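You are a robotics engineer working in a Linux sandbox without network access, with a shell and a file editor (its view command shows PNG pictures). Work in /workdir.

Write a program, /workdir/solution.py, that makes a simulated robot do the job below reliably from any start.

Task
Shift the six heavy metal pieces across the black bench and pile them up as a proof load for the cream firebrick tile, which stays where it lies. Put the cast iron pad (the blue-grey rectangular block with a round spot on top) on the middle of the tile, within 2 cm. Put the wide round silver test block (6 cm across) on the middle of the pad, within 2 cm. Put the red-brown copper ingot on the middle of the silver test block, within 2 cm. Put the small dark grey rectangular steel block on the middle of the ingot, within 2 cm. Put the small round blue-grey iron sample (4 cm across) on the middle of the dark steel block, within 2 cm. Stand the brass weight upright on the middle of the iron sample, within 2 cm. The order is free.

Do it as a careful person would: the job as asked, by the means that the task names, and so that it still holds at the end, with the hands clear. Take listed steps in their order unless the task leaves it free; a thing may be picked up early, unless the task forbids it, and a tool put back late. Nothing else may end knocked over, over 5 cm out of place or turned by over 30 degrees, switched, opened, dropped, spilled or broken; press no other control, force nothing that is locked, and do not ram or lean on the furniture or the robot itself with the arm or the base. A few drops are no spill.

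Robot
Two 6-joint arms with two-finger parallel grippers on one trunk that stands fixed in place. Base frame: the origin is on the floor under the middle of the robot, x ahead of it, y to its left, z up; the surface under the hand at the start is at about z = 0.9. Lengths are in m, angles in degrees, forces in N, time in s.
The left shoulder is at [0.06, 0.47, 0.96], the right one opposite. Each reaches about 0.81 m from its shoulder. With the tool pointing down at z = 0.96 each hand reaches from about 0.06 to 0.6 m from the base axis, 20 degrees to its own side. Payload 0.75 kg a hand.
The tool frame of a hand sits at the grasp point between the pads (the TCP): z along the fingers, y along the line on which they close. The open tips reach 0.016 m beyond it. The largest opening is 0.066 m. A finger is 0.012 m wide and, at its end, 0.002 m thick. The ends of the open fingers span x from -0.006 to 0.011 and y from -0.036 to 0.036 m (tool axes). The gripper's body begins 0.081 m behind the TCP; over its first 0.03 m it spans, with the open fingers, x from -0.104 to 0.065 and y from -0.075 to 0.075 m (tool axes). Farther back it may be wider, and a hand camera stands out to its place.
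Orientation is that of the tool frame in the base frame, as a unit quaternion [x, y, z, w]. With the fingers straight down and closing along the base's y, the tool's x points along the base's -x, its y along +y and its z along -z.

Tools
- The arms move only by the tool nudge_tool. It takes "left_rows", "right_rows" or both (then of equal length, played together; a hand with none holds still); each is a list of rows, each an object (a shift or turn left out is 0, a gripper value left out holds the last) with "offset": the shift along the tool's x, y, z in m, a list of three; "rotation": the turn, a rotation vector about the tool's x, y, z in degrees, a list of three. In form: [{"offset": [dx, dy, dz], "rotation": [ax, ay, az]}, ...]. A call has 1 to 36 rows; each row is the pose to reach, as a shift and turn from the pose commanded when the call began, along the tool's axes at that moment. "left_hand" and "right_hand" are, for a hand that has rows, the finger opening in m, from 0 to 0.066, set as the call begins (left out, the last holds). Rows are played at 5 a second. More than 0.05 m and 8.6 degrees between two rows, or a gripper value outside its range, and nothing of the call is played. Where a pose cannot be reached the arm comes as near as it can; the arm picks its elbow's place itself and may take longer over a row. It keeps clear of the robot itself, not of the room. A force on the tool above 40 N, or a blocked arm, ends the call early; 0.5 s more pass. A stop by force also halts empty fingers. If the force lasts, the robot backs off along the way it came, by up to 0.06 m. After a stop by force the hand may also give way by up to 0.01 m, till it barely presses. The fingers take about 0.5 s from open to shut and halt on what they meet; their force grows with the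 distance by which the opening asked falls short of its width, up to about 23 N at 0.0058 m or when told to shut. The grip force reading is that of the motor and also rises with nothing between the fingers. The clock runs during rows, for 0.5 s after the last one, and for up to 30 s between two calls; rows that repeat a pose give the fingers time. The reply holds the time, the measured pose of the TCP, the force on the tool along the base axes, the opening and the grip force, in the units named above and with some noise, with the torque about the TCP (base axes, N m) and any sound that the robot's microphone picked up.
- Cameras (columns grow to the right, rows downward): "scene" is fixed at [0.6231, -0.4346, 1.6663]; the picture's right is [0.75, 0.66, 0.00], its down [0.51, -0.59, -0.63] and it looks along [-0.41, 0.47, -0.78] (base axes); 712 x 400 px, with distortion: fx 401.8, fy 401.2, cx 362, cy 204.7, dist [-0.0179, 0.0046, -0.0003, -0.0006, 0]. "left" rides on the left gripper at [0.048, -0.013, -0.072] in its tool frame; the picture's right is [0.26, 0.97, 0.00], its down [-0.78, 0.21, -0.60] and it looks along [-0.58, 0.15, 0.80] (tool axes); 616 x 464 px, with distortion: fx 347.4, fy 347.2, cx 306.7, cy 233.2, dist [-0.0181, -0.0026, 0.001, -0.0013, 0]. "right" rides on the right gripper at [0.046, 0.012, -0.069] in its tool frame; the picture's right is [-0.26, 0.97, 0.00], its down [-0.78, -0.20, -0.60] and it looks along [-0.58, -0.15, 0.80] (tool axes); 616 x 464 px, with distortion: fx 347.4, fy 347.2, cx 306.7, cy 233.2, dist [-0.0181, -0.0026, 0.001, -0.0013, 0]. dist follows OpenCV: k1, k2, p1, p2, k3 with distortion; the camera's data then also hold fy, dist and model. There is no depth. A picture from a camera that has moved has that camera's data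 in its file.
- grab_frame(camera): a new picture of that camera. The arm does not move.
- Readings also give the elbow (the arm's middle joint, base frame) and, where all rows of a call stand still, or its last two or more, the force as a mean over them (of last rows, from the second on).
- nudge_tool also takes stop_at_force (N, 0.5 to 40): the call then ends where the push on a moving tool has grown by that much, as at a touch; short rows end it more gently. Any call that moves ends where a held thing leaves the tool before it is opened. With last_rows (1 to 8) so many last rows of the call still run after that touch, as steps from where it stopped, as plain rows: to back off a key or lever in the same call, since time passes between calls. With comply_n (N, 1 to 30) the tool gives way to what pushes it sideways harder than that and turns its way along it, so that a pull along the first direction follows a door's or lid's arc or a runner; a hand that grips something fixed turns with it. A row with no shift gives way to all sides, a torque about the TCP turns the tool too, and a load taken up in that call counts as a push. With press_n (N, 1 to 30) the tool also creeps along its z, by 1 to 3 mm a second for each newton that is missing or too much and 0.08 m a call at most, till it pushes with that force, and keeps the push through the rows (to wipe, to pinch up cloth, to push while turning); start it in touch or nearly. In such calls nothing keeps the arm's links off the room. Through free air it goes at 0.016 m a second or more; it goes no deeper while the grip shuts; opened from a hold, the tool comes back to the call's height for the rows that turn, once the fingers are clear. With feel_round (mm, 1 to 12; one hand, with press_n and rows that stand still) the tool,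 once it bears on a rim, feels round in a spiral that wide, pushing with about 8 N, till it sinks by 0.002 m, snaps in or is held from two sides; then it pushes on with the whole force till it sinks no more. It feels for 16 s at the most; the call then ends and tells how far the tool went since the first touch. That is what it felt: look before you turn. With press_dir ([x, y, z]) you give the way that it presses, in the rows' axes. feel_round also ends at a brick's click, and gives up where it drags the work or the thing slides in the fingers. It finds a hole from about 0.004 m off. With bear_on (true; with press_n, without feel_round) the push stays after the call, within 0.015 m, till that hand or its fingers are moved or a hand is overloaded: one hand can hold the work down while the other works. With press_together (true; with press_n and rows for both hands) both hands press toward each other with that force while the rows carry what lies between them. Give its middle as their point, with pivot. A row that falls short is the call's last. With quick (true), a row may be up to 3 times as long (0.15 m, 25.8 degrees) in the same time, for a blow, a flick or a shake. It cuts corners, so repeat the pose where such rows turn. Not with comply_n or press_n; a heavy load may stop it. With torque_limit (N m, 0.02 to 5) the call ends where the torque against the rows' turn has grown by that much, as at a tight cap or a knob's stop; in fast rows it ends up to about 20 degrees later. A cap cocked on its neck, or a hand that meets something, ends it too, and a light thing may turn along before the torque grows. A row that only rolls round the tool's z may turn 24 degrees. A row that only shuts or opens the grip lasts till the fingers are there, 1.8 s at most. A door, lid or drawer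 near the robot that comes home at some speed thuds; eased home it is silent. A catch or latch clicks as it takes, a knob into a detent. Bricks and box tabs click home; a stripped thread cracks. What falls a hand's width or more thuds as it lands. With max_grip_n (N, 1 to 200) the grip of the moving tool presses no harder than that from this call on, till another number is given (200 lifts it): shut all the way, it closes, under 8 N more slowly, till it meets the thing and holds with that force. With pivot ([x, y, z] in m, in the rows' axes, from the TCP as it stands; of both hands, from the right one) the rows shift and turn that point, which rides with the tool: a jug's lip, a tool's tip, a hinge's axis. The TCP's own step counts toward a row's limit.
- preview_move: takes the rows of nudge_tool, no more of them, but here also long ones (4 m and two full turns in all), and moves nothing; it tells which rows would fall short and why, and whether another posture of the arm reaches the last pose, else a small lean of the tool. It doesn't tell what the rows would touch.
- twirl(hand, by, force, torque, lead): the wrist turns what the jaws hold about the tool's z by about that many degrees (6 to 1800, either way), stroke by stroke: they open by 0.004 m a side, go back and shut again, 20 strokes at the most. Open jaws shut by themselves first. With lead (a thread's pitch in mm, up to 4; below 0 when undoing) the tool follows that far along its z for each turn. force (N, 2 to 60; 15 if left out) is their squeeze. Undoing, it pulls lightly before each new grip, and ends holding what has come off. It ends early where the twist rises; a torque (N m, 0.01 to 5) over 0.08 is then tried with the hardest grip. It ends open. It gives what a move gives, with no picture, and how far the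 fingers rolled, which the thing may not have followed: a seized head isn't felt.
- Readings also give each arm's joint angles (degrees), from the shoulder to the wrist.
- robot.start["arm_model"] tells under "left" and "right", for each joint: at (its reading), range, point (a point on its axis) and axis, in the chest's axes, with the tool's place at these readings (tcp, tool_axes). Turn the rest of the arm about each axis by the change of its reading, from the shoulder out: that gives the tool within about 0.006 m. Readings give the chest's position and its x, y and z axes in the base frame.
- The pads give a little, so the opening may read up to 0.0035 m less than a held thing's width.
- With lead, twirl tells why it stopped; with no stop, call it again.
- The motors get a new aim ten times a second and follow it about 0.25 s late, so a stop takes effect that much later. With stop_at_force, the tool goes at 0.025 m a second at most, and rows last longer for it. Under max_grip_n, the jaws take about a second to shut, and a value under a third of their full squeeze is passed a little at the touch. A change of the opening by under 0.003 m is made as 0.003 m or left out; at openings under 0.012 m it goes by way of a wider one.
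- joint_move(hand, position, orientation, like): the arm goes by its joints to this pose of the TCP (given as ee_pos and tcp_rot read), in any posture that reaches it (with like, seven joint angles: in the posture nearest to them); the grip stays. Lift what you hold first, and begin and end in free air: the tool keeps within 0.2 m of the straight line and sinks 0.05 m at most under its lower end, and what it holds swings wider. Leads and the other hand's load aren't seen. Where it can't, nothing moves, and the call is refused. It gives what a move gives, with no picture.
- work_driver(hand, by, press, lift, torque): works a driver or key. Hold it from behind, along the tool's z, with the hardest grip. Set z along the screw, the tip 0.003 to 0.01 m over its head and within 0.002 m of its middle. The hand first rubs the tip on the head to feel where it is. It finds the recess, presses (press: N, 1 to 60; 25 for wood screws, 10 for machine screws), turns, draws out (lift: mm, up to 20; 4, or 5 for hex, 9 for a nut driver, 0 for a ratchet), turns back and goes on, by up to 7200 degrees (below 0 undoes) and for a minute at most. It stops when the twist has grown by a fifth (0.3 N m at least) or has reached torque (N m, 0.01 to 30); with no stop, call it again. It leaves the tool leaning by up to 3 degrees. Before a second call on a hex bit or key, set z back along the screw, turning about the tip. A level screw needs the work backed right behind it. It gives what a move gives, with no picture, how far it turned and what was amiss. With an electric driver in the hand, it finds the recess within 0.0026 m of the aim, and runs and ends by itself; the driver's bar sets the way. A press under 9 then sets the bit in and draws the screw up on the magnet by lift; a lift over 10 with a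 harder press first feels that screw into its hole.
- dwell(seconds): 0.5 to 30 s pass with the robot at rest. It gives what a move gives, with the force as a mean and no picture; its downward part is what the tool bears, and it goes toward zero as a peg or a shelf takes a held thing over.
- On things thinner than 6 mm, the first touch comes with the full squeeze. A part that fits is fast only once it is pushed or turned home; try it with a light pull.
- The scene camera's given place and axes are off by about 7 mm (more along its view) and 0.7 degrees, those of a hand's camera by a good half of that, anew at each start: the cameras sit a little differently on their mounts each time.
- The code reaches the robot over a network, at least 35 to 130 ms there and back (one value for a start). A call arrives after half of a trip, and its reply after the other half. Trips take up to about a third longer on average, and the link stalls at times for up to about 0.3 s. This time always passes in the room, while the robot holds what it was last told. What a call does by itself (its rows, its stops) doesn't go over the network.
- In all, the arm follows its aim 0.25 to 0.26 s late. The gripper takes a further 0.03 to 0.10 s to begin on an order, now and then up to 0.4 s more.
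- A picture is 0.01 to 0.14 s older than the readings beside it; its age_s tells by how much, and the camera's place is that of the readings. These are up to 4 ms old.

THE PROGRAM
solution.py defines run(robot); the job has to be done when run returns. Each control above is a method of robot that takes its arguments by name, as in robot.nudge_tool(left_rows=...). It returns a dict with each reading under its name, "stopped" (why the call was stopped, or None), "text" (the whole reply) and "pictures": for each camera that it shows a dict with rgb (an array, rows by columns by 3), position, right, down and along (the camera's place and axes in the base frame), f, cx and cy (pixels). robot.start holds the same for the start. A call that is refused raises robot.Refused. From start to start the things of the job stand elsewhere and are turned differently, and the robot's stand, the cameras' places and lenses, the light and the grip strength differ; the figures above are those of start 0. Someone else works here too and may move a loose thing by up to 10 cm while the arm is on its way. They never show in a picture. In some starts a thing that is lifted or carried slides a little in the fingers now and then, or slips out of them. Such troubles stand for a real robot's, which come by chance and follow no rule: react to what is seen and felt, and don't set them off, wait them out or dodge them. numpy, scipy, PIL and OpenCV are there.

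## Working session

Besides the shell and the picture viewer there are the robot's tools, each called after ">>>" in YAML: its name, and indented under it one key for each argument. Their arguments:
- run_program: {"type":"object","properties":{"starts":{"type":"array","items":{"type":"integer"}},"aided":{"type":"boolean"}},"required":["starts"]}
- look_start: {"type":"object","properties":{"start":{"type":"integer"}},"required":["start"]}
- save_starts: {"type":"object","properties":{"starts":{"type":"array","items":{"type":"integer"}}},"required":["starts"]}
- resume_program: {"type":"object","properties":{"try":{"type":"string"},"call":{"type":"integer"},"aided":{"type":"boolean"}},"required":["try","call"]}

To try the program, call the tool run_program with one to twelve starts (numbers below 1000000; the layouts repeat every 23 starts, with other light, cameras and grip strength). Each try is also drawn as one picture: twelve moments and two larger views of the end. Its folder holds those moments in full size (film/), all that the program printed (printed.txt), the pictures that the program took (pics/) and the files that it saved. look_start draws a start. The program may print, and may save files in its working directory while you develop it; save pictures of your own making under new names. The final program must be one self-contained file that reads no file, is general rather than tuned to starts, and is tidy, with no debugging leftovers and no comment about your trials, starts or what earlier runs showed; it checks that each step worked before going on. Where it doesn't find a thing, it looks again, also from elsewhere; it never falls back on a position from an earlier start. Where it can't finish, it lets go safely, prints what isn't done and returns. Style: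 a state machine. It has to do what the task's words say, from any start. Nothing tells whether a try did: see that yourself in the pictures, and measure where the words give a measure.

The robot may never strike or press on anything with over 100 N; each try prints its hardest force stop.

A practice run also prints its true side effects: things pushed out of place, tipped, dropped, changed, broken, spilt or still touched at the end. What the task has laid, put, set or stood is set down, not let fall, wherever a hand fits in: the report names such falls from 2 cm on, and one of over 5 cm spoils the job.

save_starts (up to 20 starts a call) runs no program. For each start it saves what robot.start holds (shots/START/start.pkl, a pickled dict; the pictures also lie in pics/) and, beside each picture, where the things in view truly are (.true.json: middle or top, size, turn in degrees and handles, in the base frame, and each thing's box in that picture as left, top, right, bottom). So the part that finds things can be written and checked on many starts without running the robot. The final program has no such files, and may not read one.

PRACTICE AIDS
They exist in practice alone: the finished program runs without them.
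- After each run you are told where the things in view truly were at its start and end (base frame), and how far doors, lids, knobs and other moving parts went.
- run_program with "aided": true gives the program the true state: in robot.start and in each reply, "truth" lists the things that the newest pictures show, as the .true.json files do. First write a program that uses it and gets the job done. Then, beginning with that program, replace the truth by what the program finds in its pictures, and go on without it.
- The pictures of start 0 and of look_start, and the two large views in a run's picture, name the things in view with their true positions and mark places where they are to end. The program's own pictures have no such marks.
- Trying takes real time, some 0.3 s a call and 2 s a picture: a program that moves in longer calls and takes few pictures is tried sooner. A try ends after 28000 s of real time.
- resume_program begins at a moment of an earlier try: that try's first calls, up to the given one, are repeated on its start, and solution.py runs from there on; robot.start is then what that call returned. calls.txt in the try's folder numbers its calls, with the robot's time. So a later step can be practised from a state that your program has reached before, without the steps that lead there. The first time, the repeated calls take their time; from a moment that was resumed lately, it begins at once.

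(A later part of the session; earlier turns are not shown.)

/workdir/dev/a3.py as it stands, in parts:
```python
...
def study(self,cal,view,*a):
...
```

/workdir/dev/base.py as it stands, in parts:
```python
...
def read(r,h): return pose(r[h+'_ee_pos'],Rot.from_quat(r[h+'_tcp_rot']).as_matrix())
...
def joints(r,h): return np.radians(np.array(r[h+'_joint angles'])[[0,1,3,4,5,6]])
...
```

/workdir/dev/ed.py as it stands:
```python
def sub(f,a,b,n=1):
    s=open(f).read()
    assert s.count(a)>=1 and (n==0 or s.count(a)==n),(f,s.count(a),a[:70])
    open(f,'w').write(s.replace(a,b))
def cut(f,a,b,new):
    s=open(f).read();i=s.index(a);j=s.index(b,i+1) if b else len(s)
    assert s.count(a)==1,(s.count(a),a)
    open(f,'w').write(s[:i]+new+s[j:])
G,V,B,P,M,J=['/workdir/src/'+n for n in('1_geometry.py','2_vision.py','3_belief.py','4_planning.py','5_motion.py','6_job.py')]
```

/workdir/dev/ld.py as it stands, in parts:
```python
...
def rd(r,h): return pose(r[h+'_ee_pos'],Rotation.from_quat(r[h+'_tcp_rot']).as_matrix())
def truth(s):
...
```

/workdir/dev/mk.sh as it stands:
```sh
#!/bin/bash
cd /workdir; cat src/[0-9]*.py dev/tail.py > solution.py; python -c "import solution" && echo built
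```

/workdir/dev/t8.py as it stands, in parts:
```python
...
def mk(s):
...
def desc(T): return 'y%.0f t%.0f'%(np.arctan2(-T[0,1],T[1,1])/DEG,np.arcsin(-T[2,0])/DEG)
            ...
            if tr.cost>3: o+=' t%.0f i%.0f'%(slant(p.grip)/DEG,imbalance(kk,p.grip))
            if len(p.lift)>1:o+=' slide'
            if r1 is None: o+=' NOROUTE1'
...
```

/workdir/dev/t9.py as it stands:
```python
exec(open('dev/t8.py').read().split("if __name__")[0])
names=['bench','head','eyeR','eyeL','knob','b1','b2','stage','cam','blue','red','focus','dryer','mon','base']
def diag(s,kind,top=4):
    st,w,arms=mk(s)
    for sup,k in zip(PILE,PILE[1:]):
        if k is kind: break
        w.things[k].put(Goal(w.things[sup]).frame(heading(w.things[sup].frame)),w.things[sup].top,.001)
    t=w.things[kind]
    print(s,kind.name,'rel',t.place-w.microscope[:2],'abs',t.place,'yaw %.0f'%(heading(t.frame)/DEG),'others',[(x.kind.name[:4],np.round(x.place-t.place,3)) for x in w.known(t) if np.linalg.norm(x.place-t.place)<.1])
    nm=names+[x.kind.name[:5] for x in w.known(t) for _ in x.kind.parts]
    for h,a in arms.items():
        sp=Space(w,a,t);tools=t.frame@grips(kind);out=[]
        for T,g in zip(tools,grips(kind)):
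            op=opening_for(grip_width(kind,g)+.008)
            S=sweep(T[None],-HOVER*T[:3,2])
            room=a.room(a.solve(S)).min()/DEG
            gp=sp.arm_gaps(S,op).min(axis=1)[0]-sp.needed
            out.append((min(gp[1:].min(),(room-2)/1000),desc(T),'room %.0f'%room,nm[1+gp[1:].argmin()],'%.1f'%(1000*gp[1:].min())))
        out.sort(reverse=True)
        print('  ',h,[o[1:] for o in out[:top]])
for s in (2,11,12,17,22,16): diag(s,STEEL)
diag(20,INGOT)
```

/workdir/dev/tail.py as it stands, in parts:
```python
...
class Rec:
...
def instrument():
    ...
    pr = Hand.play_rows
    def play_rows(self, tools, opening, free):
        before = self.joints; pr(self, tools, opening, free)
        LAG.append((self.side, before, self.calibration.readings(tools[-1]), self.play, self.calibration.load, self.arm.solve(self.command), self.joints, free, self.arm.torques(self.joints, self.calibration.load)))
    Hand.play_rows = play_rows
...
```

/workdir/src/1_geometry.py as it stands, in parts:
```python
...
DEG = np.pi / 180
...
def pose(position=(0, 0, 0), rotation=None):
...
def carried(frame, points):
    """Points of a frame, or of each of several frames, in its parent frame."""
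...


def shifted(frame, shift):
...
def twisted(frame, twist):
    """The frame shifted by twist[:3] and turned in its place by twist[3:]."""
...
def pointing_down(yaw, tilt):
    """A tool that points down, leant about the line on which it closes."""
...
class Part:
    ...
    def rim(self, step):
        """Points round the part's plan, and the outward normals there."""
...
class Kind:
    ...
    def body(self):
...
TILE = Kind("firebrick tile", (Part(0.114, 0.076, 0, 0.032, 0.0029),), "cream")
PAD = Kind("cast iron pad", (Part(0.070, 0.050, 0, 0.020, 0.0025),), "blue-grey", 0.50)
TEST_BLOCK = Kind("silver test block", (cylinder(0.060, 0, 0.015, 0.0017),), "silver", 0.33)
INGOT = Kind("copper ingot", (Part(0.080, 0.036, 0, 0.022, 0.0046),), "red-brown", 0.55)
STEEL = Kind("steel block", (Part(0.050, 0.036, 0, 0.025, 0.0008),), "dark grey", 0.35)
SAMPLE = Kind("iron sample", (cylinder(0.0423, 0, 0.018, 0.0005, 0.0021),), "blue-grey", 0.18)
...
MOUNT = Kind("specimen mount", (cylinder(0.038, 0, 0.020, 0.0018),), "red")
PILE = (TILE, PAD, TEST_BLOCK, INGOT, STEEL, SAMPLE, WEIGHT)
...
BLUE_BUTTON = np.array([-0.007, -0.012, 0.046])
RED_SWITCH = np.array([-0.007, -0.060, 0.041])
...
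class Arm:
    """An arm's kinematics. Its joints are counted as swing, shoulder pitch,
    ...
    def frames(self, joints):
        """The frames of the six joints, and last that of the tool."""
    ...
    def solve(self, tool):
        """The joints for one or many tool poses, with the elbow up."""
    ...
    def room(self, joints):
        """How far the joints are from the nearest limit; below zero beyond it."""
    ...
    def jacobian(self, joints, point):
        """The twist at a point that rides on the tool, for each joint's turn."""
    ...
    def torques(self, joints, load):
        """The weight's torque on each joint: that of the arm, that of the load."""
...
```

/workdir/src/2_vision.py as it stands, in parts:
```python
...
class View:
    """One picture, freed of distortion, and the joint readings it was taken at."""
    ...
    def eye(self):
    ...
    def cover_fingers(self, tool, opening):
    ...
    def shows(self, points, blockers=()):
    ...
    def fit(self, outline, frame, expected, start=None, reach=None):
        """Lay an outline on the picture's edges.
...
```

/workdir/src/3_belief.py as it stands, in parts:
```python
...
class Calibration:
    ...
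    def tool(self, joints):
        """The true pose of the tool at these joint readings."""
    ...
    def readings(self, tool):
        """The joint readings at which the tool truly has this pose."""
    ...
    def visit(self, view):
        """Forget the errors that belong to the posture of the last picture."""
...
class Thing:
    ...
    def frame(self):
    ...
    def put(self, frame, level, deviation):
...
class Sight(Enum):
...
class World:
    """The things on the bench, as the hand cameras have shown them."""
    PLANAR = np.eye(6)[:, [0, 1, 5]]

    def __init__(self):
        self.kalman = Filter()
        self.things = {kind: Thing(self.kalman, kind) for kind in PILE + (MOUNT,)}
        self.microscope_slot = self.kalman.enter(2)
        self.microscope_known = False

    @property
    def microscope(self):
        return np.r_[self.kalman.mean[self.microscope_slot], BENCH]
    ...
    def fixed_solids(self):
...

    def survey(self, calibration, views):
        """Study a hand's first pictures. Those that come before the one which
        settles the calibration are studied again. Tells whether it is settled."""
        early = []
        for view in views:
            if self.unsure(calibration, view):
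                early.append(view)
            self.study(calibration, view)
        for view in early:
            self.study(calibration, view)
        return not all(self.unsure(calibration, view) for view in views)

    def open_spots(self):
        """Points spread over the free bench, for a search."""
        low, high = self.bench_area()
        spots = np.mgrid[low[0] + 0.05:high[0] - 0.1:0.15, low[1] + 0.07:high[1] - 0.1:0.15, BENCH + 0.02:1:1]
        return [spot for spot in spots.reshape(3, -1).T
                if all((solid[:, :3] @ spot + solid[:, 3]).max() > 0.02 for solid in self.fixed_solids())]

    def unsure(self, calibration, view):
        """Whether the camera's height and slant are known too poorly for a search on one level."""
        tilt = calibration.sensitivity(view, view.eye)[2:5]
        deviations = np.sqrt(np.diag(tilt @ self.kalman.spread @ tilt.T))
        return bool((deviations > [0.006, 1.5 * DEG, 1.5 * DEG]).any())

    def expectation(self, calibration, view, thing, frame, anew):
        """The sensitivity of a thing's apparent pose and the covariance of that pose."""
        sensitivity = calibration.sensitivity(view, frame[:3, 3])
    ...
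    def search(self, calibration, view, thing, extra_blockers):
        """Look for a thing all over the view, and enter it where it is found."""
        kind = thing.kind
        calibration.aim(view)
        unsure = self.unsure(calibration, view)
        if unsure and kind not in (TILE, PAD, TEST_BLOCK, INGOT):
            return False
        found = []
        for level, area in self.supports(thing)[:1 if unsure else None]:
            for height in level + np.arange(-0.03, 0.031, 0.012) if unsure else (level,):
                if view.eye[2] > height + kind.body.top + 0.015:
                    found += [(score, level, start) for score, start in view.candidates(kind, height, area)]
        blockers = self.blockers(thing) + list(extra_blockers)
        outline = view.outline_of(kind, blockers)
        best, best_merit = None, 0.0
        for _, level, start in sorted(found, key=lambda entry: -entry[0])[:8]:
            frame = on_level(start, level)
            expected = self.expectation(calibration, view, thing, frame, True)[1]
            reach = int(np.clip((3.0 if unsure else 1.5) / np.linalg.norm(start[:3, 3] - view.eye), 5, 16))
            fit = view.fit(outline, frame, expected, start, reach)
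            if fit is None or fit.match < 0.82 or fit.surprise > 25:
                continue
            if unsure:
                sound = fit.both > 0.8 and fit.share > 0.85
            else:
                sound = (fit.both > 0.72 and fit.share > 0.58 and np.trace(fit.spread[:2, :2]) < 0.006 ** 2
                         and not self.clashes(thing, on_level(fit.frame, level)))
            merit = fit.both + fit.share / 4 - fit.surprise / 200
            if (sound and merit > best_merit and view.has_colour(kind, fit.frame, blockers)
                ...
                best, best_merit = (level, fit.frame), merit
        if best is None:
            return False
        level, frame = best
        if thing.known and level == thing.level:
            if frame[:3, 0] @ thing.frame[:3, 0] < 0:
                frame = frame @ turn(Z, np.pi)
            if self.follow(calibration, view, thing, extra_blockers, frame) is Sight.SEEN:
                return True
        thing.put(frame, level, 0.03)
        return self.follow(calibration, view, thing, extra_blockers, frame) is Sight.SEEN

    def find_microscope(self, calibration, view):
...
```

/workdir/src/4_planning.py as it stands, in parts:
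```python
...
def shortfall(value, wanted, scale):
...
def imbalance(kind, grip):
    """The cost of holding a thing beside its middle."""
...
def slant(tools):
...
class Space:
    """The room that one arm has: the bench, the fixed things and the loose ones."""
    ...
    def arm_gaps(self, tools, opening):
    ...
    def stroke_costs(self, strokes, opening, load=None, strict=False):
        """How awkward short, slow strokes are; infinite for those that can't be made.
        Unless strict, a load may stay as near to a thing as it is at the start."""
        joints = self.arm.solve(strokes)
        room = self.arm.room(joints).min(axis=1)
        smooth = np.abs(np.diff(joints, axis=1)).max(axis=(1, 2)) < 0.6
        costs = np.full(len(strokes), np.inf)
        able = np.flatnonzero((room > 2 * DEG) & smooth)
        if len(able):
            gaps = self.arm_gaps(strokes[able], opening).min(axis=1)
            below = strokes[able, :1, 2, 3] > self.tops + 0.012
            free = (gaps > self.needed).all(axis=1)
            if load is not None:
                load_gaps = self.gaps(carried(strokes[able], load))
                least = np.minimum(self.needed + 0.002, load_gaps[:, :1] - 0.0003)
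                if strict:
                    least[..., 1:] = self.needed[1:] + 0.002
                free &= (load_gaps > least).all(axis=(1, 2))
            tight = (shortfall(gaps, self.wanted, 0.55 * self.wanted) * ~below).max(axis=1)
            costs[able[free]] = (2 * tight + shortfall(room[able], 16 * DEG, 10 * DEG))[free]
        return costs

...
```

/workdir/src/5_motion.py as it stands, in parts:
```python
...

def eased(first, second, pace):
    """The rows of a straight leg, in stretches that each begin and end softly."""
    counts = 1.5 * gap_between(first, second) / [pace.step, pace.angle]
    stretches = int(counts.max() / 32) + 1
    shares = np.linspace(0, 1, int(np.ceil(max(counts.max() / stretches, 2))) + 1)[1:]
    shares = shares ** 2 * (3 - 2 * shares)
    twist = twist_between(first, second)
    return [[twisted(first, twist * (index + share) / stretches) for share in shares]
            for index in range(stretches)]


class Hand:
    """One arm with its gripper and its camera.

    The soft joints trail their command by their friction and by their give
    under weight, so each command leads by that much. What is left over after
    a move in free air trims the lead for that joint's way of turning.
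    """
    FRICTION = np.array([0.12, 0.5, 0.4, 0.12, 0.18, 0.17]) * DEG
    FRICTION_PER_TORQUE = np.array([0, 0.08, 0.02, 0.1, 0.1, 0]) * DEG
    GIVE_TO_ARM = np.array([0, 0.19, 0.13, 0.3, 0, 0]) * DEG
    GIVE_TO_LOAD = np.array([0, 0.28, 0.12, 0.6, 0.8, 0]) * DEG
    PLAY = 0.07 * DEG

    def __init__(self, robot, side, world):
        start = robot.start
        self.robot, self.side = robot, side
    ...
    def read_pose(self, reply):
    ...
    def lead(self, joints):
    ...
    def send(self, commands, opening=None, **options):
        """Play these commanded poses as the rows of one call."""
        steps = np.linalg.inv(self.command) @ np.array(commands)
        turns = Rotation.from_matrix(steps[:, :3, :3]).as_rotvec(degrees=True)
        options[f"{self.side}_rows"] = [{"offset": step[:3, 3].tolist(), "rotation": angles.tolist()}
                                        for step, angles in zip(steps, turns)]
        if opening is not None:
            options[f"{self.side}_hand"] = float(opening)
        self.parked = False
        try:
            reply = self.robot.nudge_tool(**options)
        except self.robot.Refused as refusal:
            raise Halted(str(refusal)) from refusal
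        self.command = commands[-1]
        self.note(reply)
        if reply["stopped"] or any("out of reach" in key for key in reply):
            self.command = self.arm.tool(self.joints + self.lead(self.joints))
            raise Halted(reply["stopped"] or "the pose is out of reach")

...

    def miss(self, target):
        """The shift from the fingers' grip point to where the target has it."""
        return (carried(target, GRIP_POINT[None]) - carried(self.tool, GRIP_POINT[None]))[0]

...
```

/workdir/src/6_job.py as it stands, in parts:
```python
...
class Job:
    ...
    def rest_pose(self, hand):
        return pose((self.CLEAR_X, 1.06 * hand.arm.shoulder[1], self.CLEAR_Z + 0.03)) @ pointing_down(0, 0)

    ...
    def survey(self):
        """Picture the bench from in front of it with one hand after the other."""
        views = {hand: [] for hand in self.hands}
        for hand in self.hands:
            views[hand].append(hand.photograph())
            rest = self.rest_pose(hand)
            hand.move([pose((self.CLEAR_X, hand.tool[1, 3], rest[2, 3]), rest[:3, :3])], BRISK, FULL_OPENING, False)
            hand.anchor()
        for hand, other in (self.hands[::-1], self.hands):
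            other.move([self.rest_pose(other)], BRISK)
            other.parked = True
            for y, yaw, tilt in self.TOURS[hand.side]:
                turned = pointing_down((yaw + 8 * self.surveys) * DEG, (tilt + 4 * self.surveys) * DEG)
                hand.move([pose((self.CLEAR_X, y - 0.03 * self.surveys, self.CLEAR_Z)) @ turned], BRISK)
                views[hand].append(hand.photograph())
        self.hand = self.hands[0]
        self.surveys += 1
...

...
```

View /workdir/dev/m1.png

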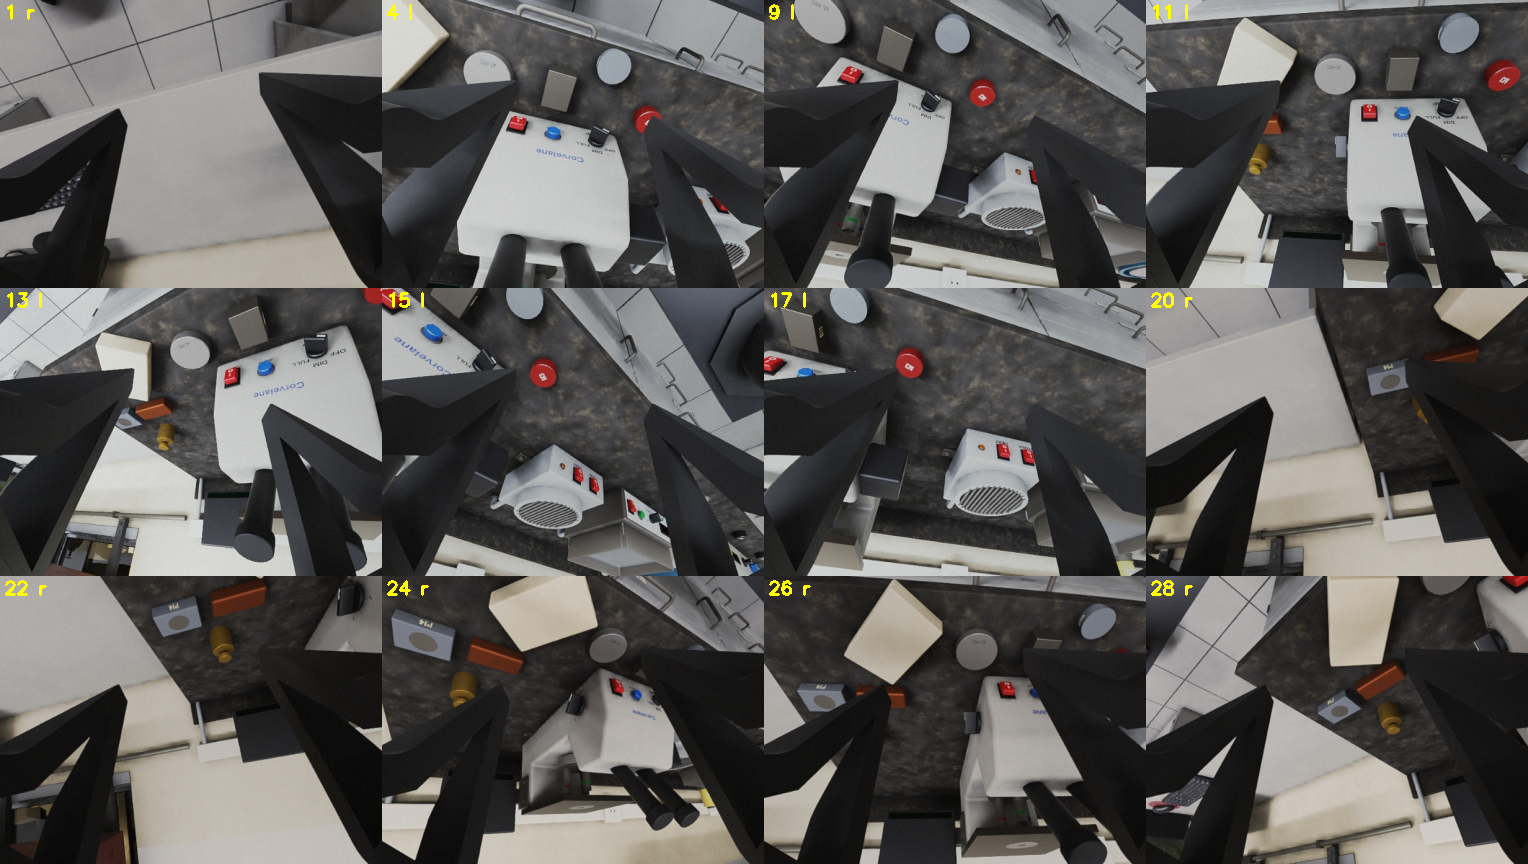

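```bash
cd /workdir && cat > dev/a4.py <<'E'
exec(open('dev/ld.py').read())
A=[]
for d in sorted(glob.glob('runs/0[01][09]_*')):
  L=pickle.load(open(d+'/log.pkl','rb'));st=L[0][2]
  for h in('left','right'):
    a=Arm(st['arm_model'][h],np.array(st['chest position']));T=[];prev=None
    for n,k,r in L:
        if n=='nudge_tool' and h+'_rows' in k and r[h+'_grasp_force']<5:
            t=rd(r,h);q=a.solve(t);w=a.frames(q)[4][:3,3];T.append((a.jacobian(q,w)[:3].T@np.array(r[h+'_ft_force']))[:3]);A.append((q[2]/DEG,np.linalg.norm(r[h+'_ft_force']),*T[-1],a.torques(q,0)[0][1]))
    if len(T)>10: T=np.array(T);print(d,h,np.percentile(T,5,axis=0).round(2),np.percentile(T,95,axis=0).round(2))
A=np.array(A)
for lo in range(30,150,10):
    m=(A[:,0]>=lo)&(A[:,0]<lo+10)
    if m.any(): print(lo,m.sum(),A[m,1].max().round(),np.abs(A[m,2:]).max(0).round(1))
E
python dev/a4.py
cat > dev/tour.py <<'E'
exec(open('dev/t8.py').read().split("if __name__")[0])
W=[mk(s) for s in range(23)];st=W[0][0];rng=np.random.default_rng(0)
for h,ys in(('right',np.arange(-.35,.06,.05)),('left',np.arange(-.1,.36,.05))):
    a=W[0][2][h];v=View(st['pictures'][h],None);mount=np.linalg.inv(rd(st,h))@v.reported;v.camera=mount;v.cover_fingers(np.eye(4),.066)
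    C=[(x,y,z,yw,t) for x in(.19,.235) for z in(1.12,1.17) for y in ys for yw in range(-45,46,15) for t in range(-35,11,9)]
    T=np.array([pose(c[:3])@pointing_down(c[3]*DEG,c[4]*DEG) for c in C]);ok=a.room(a.solve(T))>12*DEG
    for _,w,_ in W:
        if w.microscope[0]<.4: ok&=Space(w,a).arm_gaps(T,.066).min(1)>.035
    C=[c for c,o in zip(C,ok) if o];T=T[ok];kinds=list(PILE)+[MOUNT];Q=np.zeros((len(T),23,9))
    for j,(_,w,_) in enumerate(W):
        pts=[carried(w.things[k].frame,np.r_[k.body.rim(.02)[0]+k.body.top*Z]) if w.things[k].known else np.full((1,3),9.) for k in kinds]+[w.microscope+np.array([BLUE_BUTTON,RED_SWITCH])]
        ends=np.cumsum([0]+[len(p) for p in pts]);pts=np.vstack(pts);fx=w.fixed_solids()[:3]
        for i,t in enumerate(T):
            v.camera=twisted(t,np.r_[rng.normal(0,.01,3),rng.normal(0,3*DEG,3)])@mount;s=v.shows(pts,fx)
            d=np.linalg.norm(pts-v.eye,axis=1);s=s*np.clip(1.6-2*d,0,1)*np.clip((v.eye[2]-pts[:,2])/d*1.6,0,1)
            Q[i,j]=[s[x:y].min() for x,y in zip(ends,ends[1:])]
    wt=np.array([3,1.5,1.5,1,.3,.3,1,.1,1] if h=='right' else [2,.2,2,.1,1.5,1.5,.1,.7,1]);got=np.zeros((23,9));
    for n in range(5):
        gain=((np.exp(-got)-np.exp(-got-Q))*wt).sum((1,2));i=gain.argmax();got+=Q[i];print(h,np.round(C[i],3),'%.0f'%gain[i],(Q[i]>.3).sum(0));
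        Q[[k for k,c in enumerate(C) if abs(c[1]-C[i][1])<.06 and abs(c[3]-C[i][3])<20 and abs(c[4]-C[i][4])<12]]=0
    print((got>.3).sum(0))
E
python dev/tour.py
```

```text
runs/009_start4 left [-0.46 -4.18 -1.91] [0.47 1.81 2.36]
runs/009_start4 right [-0.47 -3.7  -2.22] [0.48 2.47 2.94]
runs/010_start0 left [-0.58 -4.32 -1.97] [0.46 2.05 2.39]
runs/010_start0 right [-0.53 -3.89 -1.92] [0.43 3.01 2.35]
runs/010_start1 left [-0.49 -4.23 -2.37] [0.45 2.13 2.79]
runs/010_start1 right [-0.59 -3.68 -2.09] [0.46 2.5  2.6 ]
runs/010_start2 left [-0.49 -4.12 -2.4 ] [0.5  1.98 2.88]
runs/010_start2 right [-0.56 -3.72 -2.06] [0.44 2.75 2.47]
runs/010_start3 left [-0.48 -3.13 -2.07] [0.67 1.66 2.64]
runs/010_start3 right [-0.37 -3.13 -1.89] [0.46 1.87 3.09]
30 5 29.0 [0.5 4.1 2.8 7.7]
40 40 29.0 [0.7 5.  2.8 8.8]
50 39 26.0 [0.7 4.7 2.9 8.2]
60 39 25.0 [0.8 4.3 2.9 7.8]
70 31 19.0 [1.1 4.1 2.9 6.8]
80 38 18.0 [0.6 3.4 3.1 6.1]
90 52 16.0 [0.8 3.5 3.1 5.7]
100 8 13.0 [0.9 3.4 2.4 4.2]
110 9 15.0 [0.5 3.1 2.4 4.4]
120 4 12.0 [0.7 2.3 1.7 3.7]
right [  0.19  -0.15   1.17  30.   -26.  ] 83 [19 20 20 17  6  5 16  1 16]
right [ 0.19 -0.2   1.17 45.   -8.  ] 48 [23 14 21  4 13  4 17  0 23]
right [  0.19  -0.05   1.17  15.   -26.  ] 28 [16 16 16  9 14 14 18 10 19]
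right [  0.19  -0.25   1.17  45.   -35.  ] 17 [17 14 20 21  7  4 16  0 13]
right [ 0.19 -0.1   1.17 45.   -8.  ] 12 [12 11 23  5 19 14  2  8 23]
[23 23 23 23 22 20 21 13 23]
left [  0.19   0.15   1.17 -45.    -8.  ] 88 [15  7 23  5 20 18 10 18 21]
left [  0.19   0.1    1.17 -15.   -26.  ] 47 [ 8  3 21  0 21 22  8 18 23]
left [  0.19   0.05   1.12 -45.    -8.  ] 26 [19 20 16 13 13 14 17  2  4]
left [  0.19   0.     1.17 -30.   -26.  ] 16 [21  6 18 13 14  5 17  0 20]
left [  0.19   0.25   1.17 -45.   -17.  ] 11 [ 3  1 18  0 23 23  1 22 23]
[22 20 23 21 23 23 23 22 23]
```

```bash
cd /workdir && grep -n -B7 -A12 '^!!' runs/010_start2/trace.txt | cut -c1-150; grep -h 'grip \[' runs/010_start[012]/trace.txt | python -c "
import sys,re,numpy as np
for l in sys.stdin:
    v=np.array(l.split('[')[1].split(']')[0].split(),float)
    if np.abs(v).max()>2 or ':M grip' in l: print(l.strip())"; grep -h -c ':M' runs/010_start[012]/trace.txt; grep -h -o '[a-z]*:M' runs/010_start[012]/trace.txt | sort | uniq -c
```

```text
18-  plan cast iron pad right cost 0.1 yaw 90 tilt -0 imb 0.0 open 66 lift [ 0.  0. 30.] to firebrick tile
19-== approach #29 t=40
20-  move r 1 to [ 351.9 -271.   990. ] miss [ 0.2 -0.8 -0.1] ang 0.1
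21-  look#30 firt:S1.4 casp:S1.6 silb:S1.3 copi:S1.7 
22-  move r 1 to [ 352.9 -270.9  944. ] miss [-0.2  0.5 -0.3] ang 0.3
23-  look#32 firt:S0.2 casp:S56.9 
24-  move r 1 to [ 351.9 -271.   990. ] miss [-0.7  0.1 -0.1] ang 0.3
25:!! The cast iron pad lies elsewhere than planned.
26-== choose #34 t=60
27-  plan cast iron pad right cost 0.8 yaw 92 tilt -0 imb 0.0 open 66 lift [ 0.  0. 30.] to firebrick tile
28-== approach #34 t=60
29-  move r 1 to [ 406.4 -251.6  990. ] miss [ 0.8 -0.8 -0.6] ang 0.1
30-  look#35 firt:S0.6 casp:S0.6 silb:S0.7 copi:S0.6 
31-  move r 1 to [ 406.4 -251.5  944. ] miss [0.  0.5 0.7] ang 0.2
32-  look#37 firt:S0.4 casp:S0.4 silb:S0.4 copi:S0.4 
33-  move r 1 to [ 406.6 -251.4  920. ] miss [-0.2 -0.8  0. ] ang 0.2
34-  look#39 firt:S0.3 casp:S0.3 
35-== grip #40 t=66
36-  opening 0.0 -> 49.9 moved [-0.  -0.1 -0.2]
37-== lift #41 t=68
38:!! A move has ended early: stopped in row 6 (right hand): the held thing left the tool; the commanded pose is now the measured one
39-== recover #42 t=70
40-  move r 1 to [ 407.3 -250.1  986.8] miss [ 1.5  1.5 14.6] ang 1.8
41-== choose #44 t=73
42-== search #44 t=73
43-  move r 1 to [ 409.7 -293.4 1026.8] miss [-0.1  0.2  0.5] ang 0.2
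44-  look#45 firt:S1.2 casp:S3.1 silb:S1.3 copi:S1.3 steb:S1.3 iros:S1.2 braw:S1.4 spem:M 
45-== choose #46 t=75
46-  plan cast iron pad right cost 0.5 yaw 92 tilt -0 imb 0.0 open 66 lift [ 0.  0. 30.] to firebrick tile
47-== approach #46 t=75
48-  move r 1 to [ 406.  -252.1  990. ] miss [-0.7  0.2 -0.8] ang 0.2
49-  look#47 firt:S0.9 casp:S0.9 silb:S1.1 copi:S0.8 
50-  move r 1 to [ 405.9 -252.   944. ] miss [ 0.3 -2.1 -0.7] ang 0.4
--
166-  move r 1 to [289.1 150.6 940.8] miss [1.  0.3 0.6] ang 0.5
167-  look#140 iros:S0.3 spem:S0.3 
168-  move r 1 to [296.7 163.5 922.8] miss [ 0.5  0.5 -0.9] ang 0.3
169-  look#142 iros:S0.2 spem:S0.2 
170-== grip #143 t=234
171-  opening 0.0 -> 40.9 moved [ 0.2  0.1 -0. ]
172-== lift #144 t=236
173:!! A move has ended early: stopped in row 6 (right hand): the held thing left the tool; the commanded pose is now the measured one
174-== recover #145 t=239
175-  move r 1 to [287.5 147.  984.2] miss [ 1.2  1.2 32.1] ang 2.7
176-== choose #147 t=241
177-== search #147 t=241
178-  move r 1 to [ 266.6  109.1 1010.7] miss [0.  0.3 0.2] ang 0.3
179-  look#148 iros:S1.6 spem:S0.5 
180-== choose #149 t=243
181-  plan iron sample right cost 1.8 yaw 60 tilt 40 imb 0.0 open 60 lift [ 0.  0. 30.] to steel block
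182-== approach #149 t=243
183-  move r 1 to [274.  124.5 976.5] miss [1.5 1.  2.4] ang 0.4
184-  look#150 iros:S0.4 spem:S0.3 
185-  move r 1 to [288.9 150.5 940.8] miss [-0.   0.  -0.7] ang 0.1
look#145 firt:S0.3 silb:S0.3 iros:S grip [ 0.3  0.2 -1.7  0.1 -2.5  0.1]
look#106 steb:S grip [ 2.7  0.1  4.2  0.1 -1.6 -0.3]
look#78 silb:S grip [-0.  -0.1 -0.1  0.1  2.8  0.1]
look#178 braw:S grip [ 0.5 -0.2 -2.1  0.4  0.4  0.1]
look#180 firt:S1.4 copi:S1.4 braw:M grip [0. 0. 0. 0. 0. 0.]
3
3
2
      1 braw:M
      2 copi:M
      2 silb:M
      3 spem:M
      1 steb:M
```

```bash
cd /workdir && python - <<'E'
exec(open('dev/ed.py').read())
sub(M,"self.command = self.arm.tool(self.joints + self.lead(self.joints))\n            raise","self.command = self.read_pose(reply)\n            raise")
cut(M,"    def play_rows(self","    def miss(self",'''    def play_rows(self, rows, opening, free):
        """Take the joints to these readings, one for each row. A joint that
        a row names as idle is relieved of its lead."""
        before = previous = self.joints
        commands = []
        for wanted, idle in rows:
            self.play = np.clip(self.play + (wanted - previous) / self.PLAY, -1, 1)
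            self.play[idle] = 0
            commands.append(self.arm.tool(wanted + self.lead(wanted)))
            previous = wanted
        self.send(commands + commands[-1:], opening)
        if free:
            driven = (np.abs(self.play) == 1) & (np.abs(previous - before) > self.PLAY)
            way = (self.play > 0).astype(int), np.arange(6)
            self.trim[way] = np.clip(self.trim[way] + 0.6 * (previous - self.joints) * driven, -DEG, DEG)

    def move(self, path, pace, opening=None, free=True):
        """Go through the poses of a path in straight legs."""
        rows, last = [], self.joints
        for first, second in zip([self.tool, *path], path):
            for stretch in eased(first, second, pace):
                more = unstrained(last, [self.calibration.readings(tool) for tool in stretch])
                last = more[-1][0]
                if rows and len(rows) + len(more) > MOST_ROWS:
                    self.play_rows(rows, opening, free)
                    rows = []
                rows += more
                while len(rows) > MOST_ROWS:
                    self.play_rows(rows[:MOST_ROWS], opening, free)
                    rows = rows[MOST_ROWS:]
        self.play_rows(rows, opening, free)

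''')
sub(M,"class Hand:",'''def strains(first, second):
    """With the arm stretched out, the friction of shoulder and elbow together
    reads as a force that stops the arm. Tells whether this step would."""
    pitch, bend = (second - first)[1:3]
    return pitch * bend > 0 and min(first[2], second[2]) < (55 if bend > 0 else 44) * DEG


def in_turns(first, second):
    """Rows in which shoulder and elbow take turns, the one that lifts the hand first."""
    early, late = (1, 2) if second[1] > first[1] else (2, 1)
    middle = (first + second) / 2
    middle[early], middle[late] = second[early], first[late]
    middle[4] += np.abs(second - first)[1:3].sum() / 2 * np.cos(middle[3])
    return [(start + share * (end - start), [idle])
            for start, end, idle in ((first, middle, late), (middle, second, early))
            for share in (0.2, 0.65, 1)]


def unstrained(last, postures):
    """The rows (joints, idle joints) that lead through the postures without a strain."""
    rows = []
    for wanted, following in zip(postures, postures[1:] + [None]):
        if not strains(last, wanted):
            rows.append((wanted, []))
        elif following is None or not strains(last, following) or np.abs(following - last)[:3].max() > 2.5 * DEG:
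            rows += in_turns(last, wanted)
        else:
            continue
        last = wanted
    return rows


class Hand:''')
sub(M,"\n\ndef eased(","MOST_ROWS = 35\n\n\ndef eased(")
cut(M,"    FRICTION = np","    PLAY =",'''    FRICTION = np.array([0.13, 0.44, 0.43, 0.1, 0.24, 0.16]) * DEG
    FRICTION_PER_TORQUE = np.array([0, 0.1, 0, 0.1, 0, 0]) * DEG
    GIVE_TO_ARM = np.array([0, 0.2, 0.11, 0.4, 0.25, 0]) * DEG
    GIVE_TO_LOAD = np.array([0, 0.28, 0.16, 0.7, 0.35, 0]) * DEG
''')
sub(P,"""            costs[able[free]] = (2 * tight + shortfall(room[able], 16 * DEG, 10 * DEG))[free]""",
"""            stretched = shortfall(joints[able, :, 2].min(axis=1), 60 * DEG, 14 * DEG)
            costs[able[free]] = (2 * tight + stretched + shortfall(room[able], 16 * DEG, 10 * DEG))[free]""")
# bootstrap
cut(B,"    def survey(self","    def open_spots",'''    def survey(self, calibration, views):
        """Study a hand's first pictures. One thing must first show how the hand's
        readings err; it is trusted if several others then fit too. Tells whether they do."""
        saved = self.state()
        for kind, first in product(self.ANCHORS, views):
            calibration.visit(first)
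            if self.search(calibration, first, self.things[kind], ()):
                seen = set()
                for view in (first, *views, *views):
                    sights = self.study(calibration, view)
                    seen |= {kind for kind, sight in sights.items() if sight is Sight.SEEN}
                if len(seen) >= 3 and not self.unsure(calibration, first):
                    return True
                self.restore(saved)
        return False

    def state(self):
        return (self.kalman.mean.copy(), self.kalman.spread.copy(), self.microscope_known,
                [(thing.level, thing.known, thing.doubts) for thing in self.things.values()])

    def restore(self, state):
        mean, spread, self.microscope_known, records = state
        self.kalman.mean, self.kalman.spread = mean.copy(), spread.copy()
        for thing, record in zip(self.things.values(), records):
            thing.level, thing.known, thing.doubts = record

''')
sub(B,"""    PLANAR = np.eye(6)[:, [0, 1, 5]]
""","""    PLANAR = np.eye(6)[:, [0, 1, 5]]
    ANCHORS = (TILE, TEST_BLOCK, PAD, STEEL, SAMPLE)
""")
sub(B,"if unsure and kind not in (TILE, PAD, TEST_BLOCK, INGOT):","if unsure and kind not in self.ANCHORS[:None if thing.known else 3]:")
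sub(B,"""                return True
        thing.put(frame, level, 0.03)""","""                return True
            if unsure:
                return False
        thing.put(frame, level, 0.03)""")
sub(B,"or fit.surprise > 25:","or fit.surprise > (16 if unsure else 25):")
cut(J,"    TOURS =","    CENTRED",'''    TOURS = {"right": ((-0.28, 5, -28), (-0.25, 45, -35), (-0.20, 45, -8), (-0.15, 30, -26), (-0.10, 45, -8),
                       (-0.05, 15, -26)),
             "left": ((0.15, -45, -8), (0.05, -45, -8), (0.0, -30, -26), (0.10, -15, -26), (0.25, -45, -17))}
    CLEAR_X, CLEAR_Z = 0.195, 1.16
''')
sub(J,"self.CLEAR_Z + 0.03))","self.CLEAR_Z))")
sub(J,"pose((self.CLEAR_X, 1.06 * hand","pose((self.CLEAR_X + 0.05, 1.06 * hand")
s=open('dev/tail.py').read().replace("self.calibration.readings(tools[-1])","tools[-1][0]");open('dev/tail.py','w').write(s)
s=open('dev/t8.py').read().replace("            if len(p.lift)>1:","            b=tr.hand.arm.solve(np.array([T,shifted(T,p.hover),tr.goal.frame(tr.yaw)@p.grip]))[:,2].min()/DEG\n            if b<55: o+=' B%.0f'%b\n            if len(p.lift)>1:");open('dev/t8.py','w').write(s)
E
dev/mk.sh; (python dev/t8.py $(seq 0 11) > /tmp/a.txt 2>&1 & python dev/t8.py $(seq 12 22) > /tmp/b.txt 2>&1; wait; cat /tmp/a.txt /tmp/b.txt)
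```

```text
built
 0 | pad r 0.2 | blo r 2.4 | ing r 0.5 | ste l 2.7 B51 | sam l 0.1 >bench | sam r 1.5 B52 | wei r 1.8 21s
 1 | pad r 0.3 | blo r 2.0 | ing r 0.1 | ste l 3.1 t50 i0 | sam l 1.7 >bench | sam r 0.5 | wei r 0.3 18s
 2 | pad r 0.1 | blo r 3.8 t30 i0 | ing r 0.0 | ste l 6.4 t20 i1 slide >bench | ste r 1.2 | sam r 3.1 t50 i0 | wei r 0.4 41s
 3 | pad r 0.1 | blo r 2.4 | ing r 0.1 | ste l 3.8 t50 i0 | sam r 2.3 B52 | wei r 0.4 8s
 4 | pad r 0.4 | blo r 2.0 | ing r 0.1 | ste l 3.4 t50 i0 | sam l 3.2 t50 i0 | wei r 1.0 7s
 5 | pad r 0.2 | blo r 8.8 t30 i0 slide | ing r 0.6 B55 | ste l 0.5 >bench | ste r 2.4 B51 | sam l 1.4 >bench | sam r 1.0 | wei r 1.7 B50 40s
 6 | pad r 0.1 | blo r 3.5 t20 i0 B53 | ing r 0.5 | ste l 2.3 >bench | ste r 2.4 B51 | sam l 4.9 t50 i0 B50 | wei r 1.3 B54 27s
 7 | pad r 0.3 | blo l 5.4 t30 i0 | ing r 2.1 B53 | ste l 3.0 t30 i0 B51 | sam l 0.1 >bench | sam r 1.2 | wei r 1.0 34s
 8 | pad r 0.1 | blo r 1.6 | ing r 0.0 | ste r 4.5 t30 i0 B50 | sam l 7.6 t40 i0 slide >bench | sam r 0.1 | wei r 0.1 17s
 9 | pad r 0.2 | blo r 1.8 | ing r 0.1 | ste l 3.1 t50 i0 | sam r 1.8 | wei r 0.9 B53 7s
10 | pad r 0.9 | blo r 2.3 | ing r 1.4 B52 | ste r 4.9 t40 i0 B47 | sam r 4.4 t50 i0 B45 | wei r 1.2 B55 7s
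11 | pad r 4.1 t60 i0 | blo r 1.9 | ing r 0.1 | ste l 12.3 t30 i5 slide >bench | ste r 2.0 | sam r 3.8 t50 i0 B49 | wei r 2.0 20s
12 | pad r 0.9 | blo l 6.6 t50 i0 | ing r 1.4 B53 | ste l 13.4 t50 i1 slide | sam l 1.0 | wei r 4.8 t50 i0 B43 31s
13 | pad r 0.6 | blo l 4.4 t20 i0 | ing r 0.5 | ste l 5.0 t30 i0 | sam l 1.7 | wei r 1.1 8s
14 | pad r 4.0 t60 i0 | blo l 3.4 t30 i0 | ing r 0.2 | ste l 4.4 t30 i0 | sam l 2.2 | wei r 1.3 B55 8s
15 | pad r 0.2 | blo r 3.2 t20 i0 B53 | ing r 0.4 | ste l 3.4 t50 i0 | sam l 4.3 t50 i0 B53 | wei r 1.4 B53 7s
16 | pad r 2.5 | blo l 8.1 t30 i0 slide | ing r 0.5 | ste l 5.6 t30 i0 slide | sam l 0.1 >bench | sam l 1.8 | wei r 1.8 66s
17 | pad r 0.9 | blo l 6.7 t50 i0 | ing r 0.2 | ste r 11.7 t50 i0 slide | sam l 4.5 t50 i0 B54 | wei r 0.8 B55 47s
18 | pad r 4.4 t60 i0 NOROUTE2 | blo r 1.6 | ing r 0.0 | ste r 3.0 B47 | sam r 2.0 | wei r 1.2 11s
19 | pad r 0.1 | blo r 4.3 t20 i0 | ing r 0.1 | ste r 4.0 t50 i0 B54 | sam l 2.9 | wei r 0.4 9s
20 | pad r 1.4 B55 | blo r 6.4 t20 i0 B36 | ing r 6.2 t60 i0 B42 | ste l 3.4 t40 i0 | sam l 3.1 t50 i0 | wei r 3.3 t50 i0 B51 21s
21 | pad r 1.5 | blo r 3.0 t30 i0 | ing r 3.4 t40 i0 B44 | ste l 8.4 t60 i0 | sam l 4.1 t30 i0 slide >bench | sam r 1.9 B50 | wei r 3.0 t50 i0 28s
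22 | pad r 0.7 | blo l 9.7 t50 i0 slide | ing r 0.6 | steel block NONE | sam l 0.6 >bench | sam r 2.0 | wei r 1.9 12s
```

```bash
cd /workdir && sed -i 's/min(axis=1), 60 \* DEG, 14 \* DEG)/min(axis=1), 58 * DEG, 20 * DEG)/' src/4_planning.py && dev/mk.sh && python - <<'E'
s=open('/workdir/dev/t9.py').read().split("for s in (2,11")[0].replace("'mon','base']","'mon']")
s=s.replace("out.append((min(gp[1:].min(),(room-2)/1000),desc(T),","out.append((min(gp[1:].min(),(room-2)/1000,.012)-slant(T)/200-imbalance(kind,g)/2000,desc(T)+' i%.0f'%imbalance(kind,g),")
open('/workdir/dev/t9.py','w').write(s+"for a in sys.argv[1:]: diag(int(a.split(':')[0]),globals()[a.split(':')[1]])\n")
E
python dev/t9.py 11:PAD 14:PAD 18:PAD 5:TEST_BLOCK 12:TEST_BLOCK 16:TEST_BLOCK 22:TEST_BLOCK 8:SAMPLE 22:STEEL 17:STEEL 12:STEEL 11:STEEL| cut -c1-260
```

```text
built
11 cast iron pad rel [-0.054 -0.348] abs [ 0.386 -0.288] yaw -90 others [('copp', array([ 0.058, -0.037]))]
   right [('y-90 t-60 i0', 'room 38', 'coppe', '21.8'), ('y-90 t-60 i3', 'room 38', 'coppe', '21.8'), ('y-90 t-60 i3', 'room 38', 'coppe', '21.8'), ('y-90 t-60 i9', 'room 38', 'coppe', '21.8')]
   left [('y90 t-0 i0', 'room -21', 'coppe', '1.5'), ('y-90 t-0 i0', 'room -21', 'coppe', '1.5'), ('y90 t10 i0', 'room -21', 'coppe', '1.0'), ('y90 t-10 i0', 'room -21', 'coppe', '1.7')]
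14 cast iron pad rel [ 0.009 -0.193] abs [ 0.399 -0.083] yaw -90 others [('fire', array([-0.09 ,  0.036]))]
   right [('y-90 t-60 i0', 'room 32', 'fireb', '13.3'), ('y-90 t-60 i3', 'room 32', 'fireb', '13.3'), ('y-90 t-60 i3', 'room 32', 'fireb', '13.3'), ('y-90 t-60 i9', 'room 32', 'fireb', '13.3')]
   left [('y-90 t-0 i0', 'room -21', 'fireb', '1.0'), ('y90 t10 i0', 'room -21', 'head', '-2.4'), ('y-90 t10 i0', 'room -21', 'eyeR', '-10.0'), ('y-90 t-10 i0', 'room -21', 'fireb', '-0.8')]
18 cast iron pad rel [-0.033 -0.374] abs [ 0.357 -0.264] yaw -90 others [('copp', array([ 0.056, -0.025]))]
   right [('y-90 t-60 i0', 'room 32', 'coppe', '21.8'), ('y-90 t-60 i3', 'room 32', 'coppe', '21.8'), ('y-90 t-60 i3', 'room 32', 'coppe', '21.8'), ('y-90 t-60 i9', 'room 32', 'coppe', '21.8')]
   left [('y90 t-0 i0', 'room -21', 'coppe', '0.0'), ('y-90 t-0 i0', 'room -21', 'coppe', '0.0'), ('y90 t10 i0', 'room -21', 'coppe', '0.0'), ('y90 t-10 i0', 'room -21', 'coppe', '0.0')]
5 silver test block rel [-0.046 -0.058] abs [0.394 0.002] yaw 0 others []
   right [('y165 t-50 i0', 'room 21', 'fireb', '8.6'), ('y-15 t30 i0', 'room 12', 'fireb', '5.0'), ('y165 t-30 i0', 'room 14', 'fireb', '4.8'), ('y165 t-40 i0', 'room 20', 'fireb', '5.5')]
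   left [('y165 t-50 i0', 'room 33', 'fireb', '8.6'), ('y150 t-40 i0', 'room 22', 'blue', '6.7'), ('y-30 t40 i0', 'room 23', 'blue', '6.7'), ('y-15 t30 i0', 'room 33', 'fireb', '5.0')]
12 silver test block rel [-0.046 -0.075] abs [0.344 0.135] yaw 0 others [('stee', array([0.012, 0.08 ]))]
   right [('y45 t30 i0', 'room 5', 'cast ', '-0.2'), ('y-165 t-50 i0', 'room 9', 'fireb', '0.9'), ('y60 t30 i0', 'room 10', 'head', '-1.1'), ('y15 t50 i0', 'room 8', 'fireb', '0.5')]
   left [('y-135 t-20 i0', 'room 33', 'fireb', '4.1'), ('y-180 t-50 i0', 'room 41', 'fireb', '6.2'), ('y-0 t50 i0', 'room 40', 'fireb', '6.2'), ('y165 t-20 i0', 'room 37', 'steel', '3.3')]
16 silver test block rel [-0.037 -0.036] abs [0.353 0.074] yaw 0 others [('stee', array([-0.001,  0.093]))]
   right [('y-180 t-40 i0', 'room 13', 'fireb', '0.6'), ('y-0 t40 i0', 'room 12', 'fireb', '0.3'), ('y-180 t-50 i0', 'room 17', 'fireb', '1.1'), ('y-165 t-20 i0', 'room 1', 'fireb', '-1.6')]
   left [('y-15 t40 i0', 'room 30', 'blue', '6.9'), ('y-15 t50 i0', 'room 29', 'knob', '7.7'), ('y165 t-30 i0', 'room 34', 'blue', '5.1'), ('y165 t-40 i0', 'room 29', 'knob', '5.5')]
22 silver test block rel [-0.035 -0.085] abs [0.455 0.025] yaw 0 others [('stee', array([-0.001,  0.087]))]
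   right [('y-0 t50 i0', 'room 19', 'fireb', '6.9'), ('y-180 t-40 i0', 'room 18', 'fireb', '5.4'), ('y-180 t-50 i0', 'room 20', 'red', '6.2'), ('y-0 t40 i0', 'room 17', 'fireb', '4.8')]
   left [('y-0 t50 i0', 'room 29', 'fireb', '6.9'), ('y-0 t30 i0', 'room 26', 'fireb', '5.0'), ('y-180 t-40 i0', 'room 28', 'fireb', '5.4'), ('y-180 t-50 i0', 'room 30', 'red', '6.2')]
8 iron sample rel [-0.03  0.04] abs [0.36 0.1 ] yaw 0 others [('spec', array([0.005, 0.08 ]))]
   right [('y-165 t-40 i0', 'room 17', 'knob', '4.3'), ('y15 t40 i0', 'room 16', 'blue', '3.9'), ('y15 t50 i0', 'room 19', 'blue', '4.4'), ('y-165 t-30 i0', 'room 4', 'blue', '1.5')]
   left [('y-165 t-40 i0', 'room 42', 'knob', '4.3'), ('y15 t40 i0', 'room 43', 'blue', '3.9'), ('y15 t50 i0', 'room 41', 'blue', '4.4'), ('y-165 t-30 i0', 'room 43', 'blue', '1.5')]
22 steel block rel [-0.036  0.002] abs [0.454 0.112] yaw 56 others [('iron', array([-0.019,  0.08 ]))]
   right [('y56 t40 i1', 'room 14', 'blue', '-4.8'), ('y56 t50 i5', 'room 9', 'red', '-3.1'), ('y56 t50 i1', 'room 10', 'red', '-5.9'), ('y56 t50 i0', 'room 10', 'red', '-7.0')]
   left [('y-34 t50 i5', 'room -3', 'knob', '-3.9'), ('y146 t-40 i5', 'room 7', 'knob', '-6.0'), ('y146 t-50 i5', 'room -2', 'knob', '-5.5'), ('y-34 t40 i5', 'room 8', 'knob', '-6.6')]
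17 steel block rel [-0.033  0.056] abs [0.357 0.116] yaw 125 others [('iron', array([0.002, 0.076]))]
   right [('y35 t60 i5', 'room 22', 'blue', '7.9'), ('y35 t60 i1', 'room 22', 'knob', '5.8'), ('y35 t50 i5', 'room 25', 'blue', '6.5'), ('y-145 t-40 i5', 'room 25', 'blue', '4.2')]
   left [('y35 t60 i5', 'room 21', 'blue', '7.9'), ('y35 t60 i1', 'room 22', 'knob', '5.8'), ('y35 t50 i5', 'room 25', 'blue', '6.5'), ('y-145 t-40 i5', 'room 30', 'blue', '4.2')]
12 steel block rel [-0.034  0.005] abs [0.356 0.215] yaw 77 others [('iron', array([-0.063,  0.041]))]
   right [('y167 t-10 i0', 'room -21', 'knob', '-16.6'), ('y167 t-10 i1', 'room -21', 'knob', '-11.4'), ('y167 t-10 i1', 'room -21', 'head', '-20.2'), ('y167 t-20 i0', 'room -21', 'knob', '-11.2')]
   left [('y167 t-40 i5', 'room 19', 'knob', '3.4'), ('y167 t-30 i5', 'room 23', 'knob', '2.1'), ('y-13 t30 i5', 'room 24', 'knob', '2.1'), ('y-13 t40 i5', 'room 19', 'knob', '2.7')]
11 steel block rel [-0.03   0.095] abs [0.41  0.155] yaw -82 others [('iron', array([-0.068,  0.015])), ('spec', array([-0.04 ,  0.086]))]
   right [('y98 t-0 i0', 'room -21', 'cam', '-23.0'), ('y-172 t-0 i0', 'room -21', 'knob', '-20.9'), ('y98 t-0 i1', 'room -21', 'cam', '-22.1'), ('y-82 t-0 i1', 'room -21', 'cam', '-23.0')]
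   left [('y8 t40 i5', 'room 39', 'knob', '2.8'), ('y8 t30 i5', 'room 41', 'knob', '1.1'), ('y-172 t-30 i5', 'room 41', 'knob', '1.1'), ('y98 t-60 i5', 'room 29', 'head', '3.7')]
```

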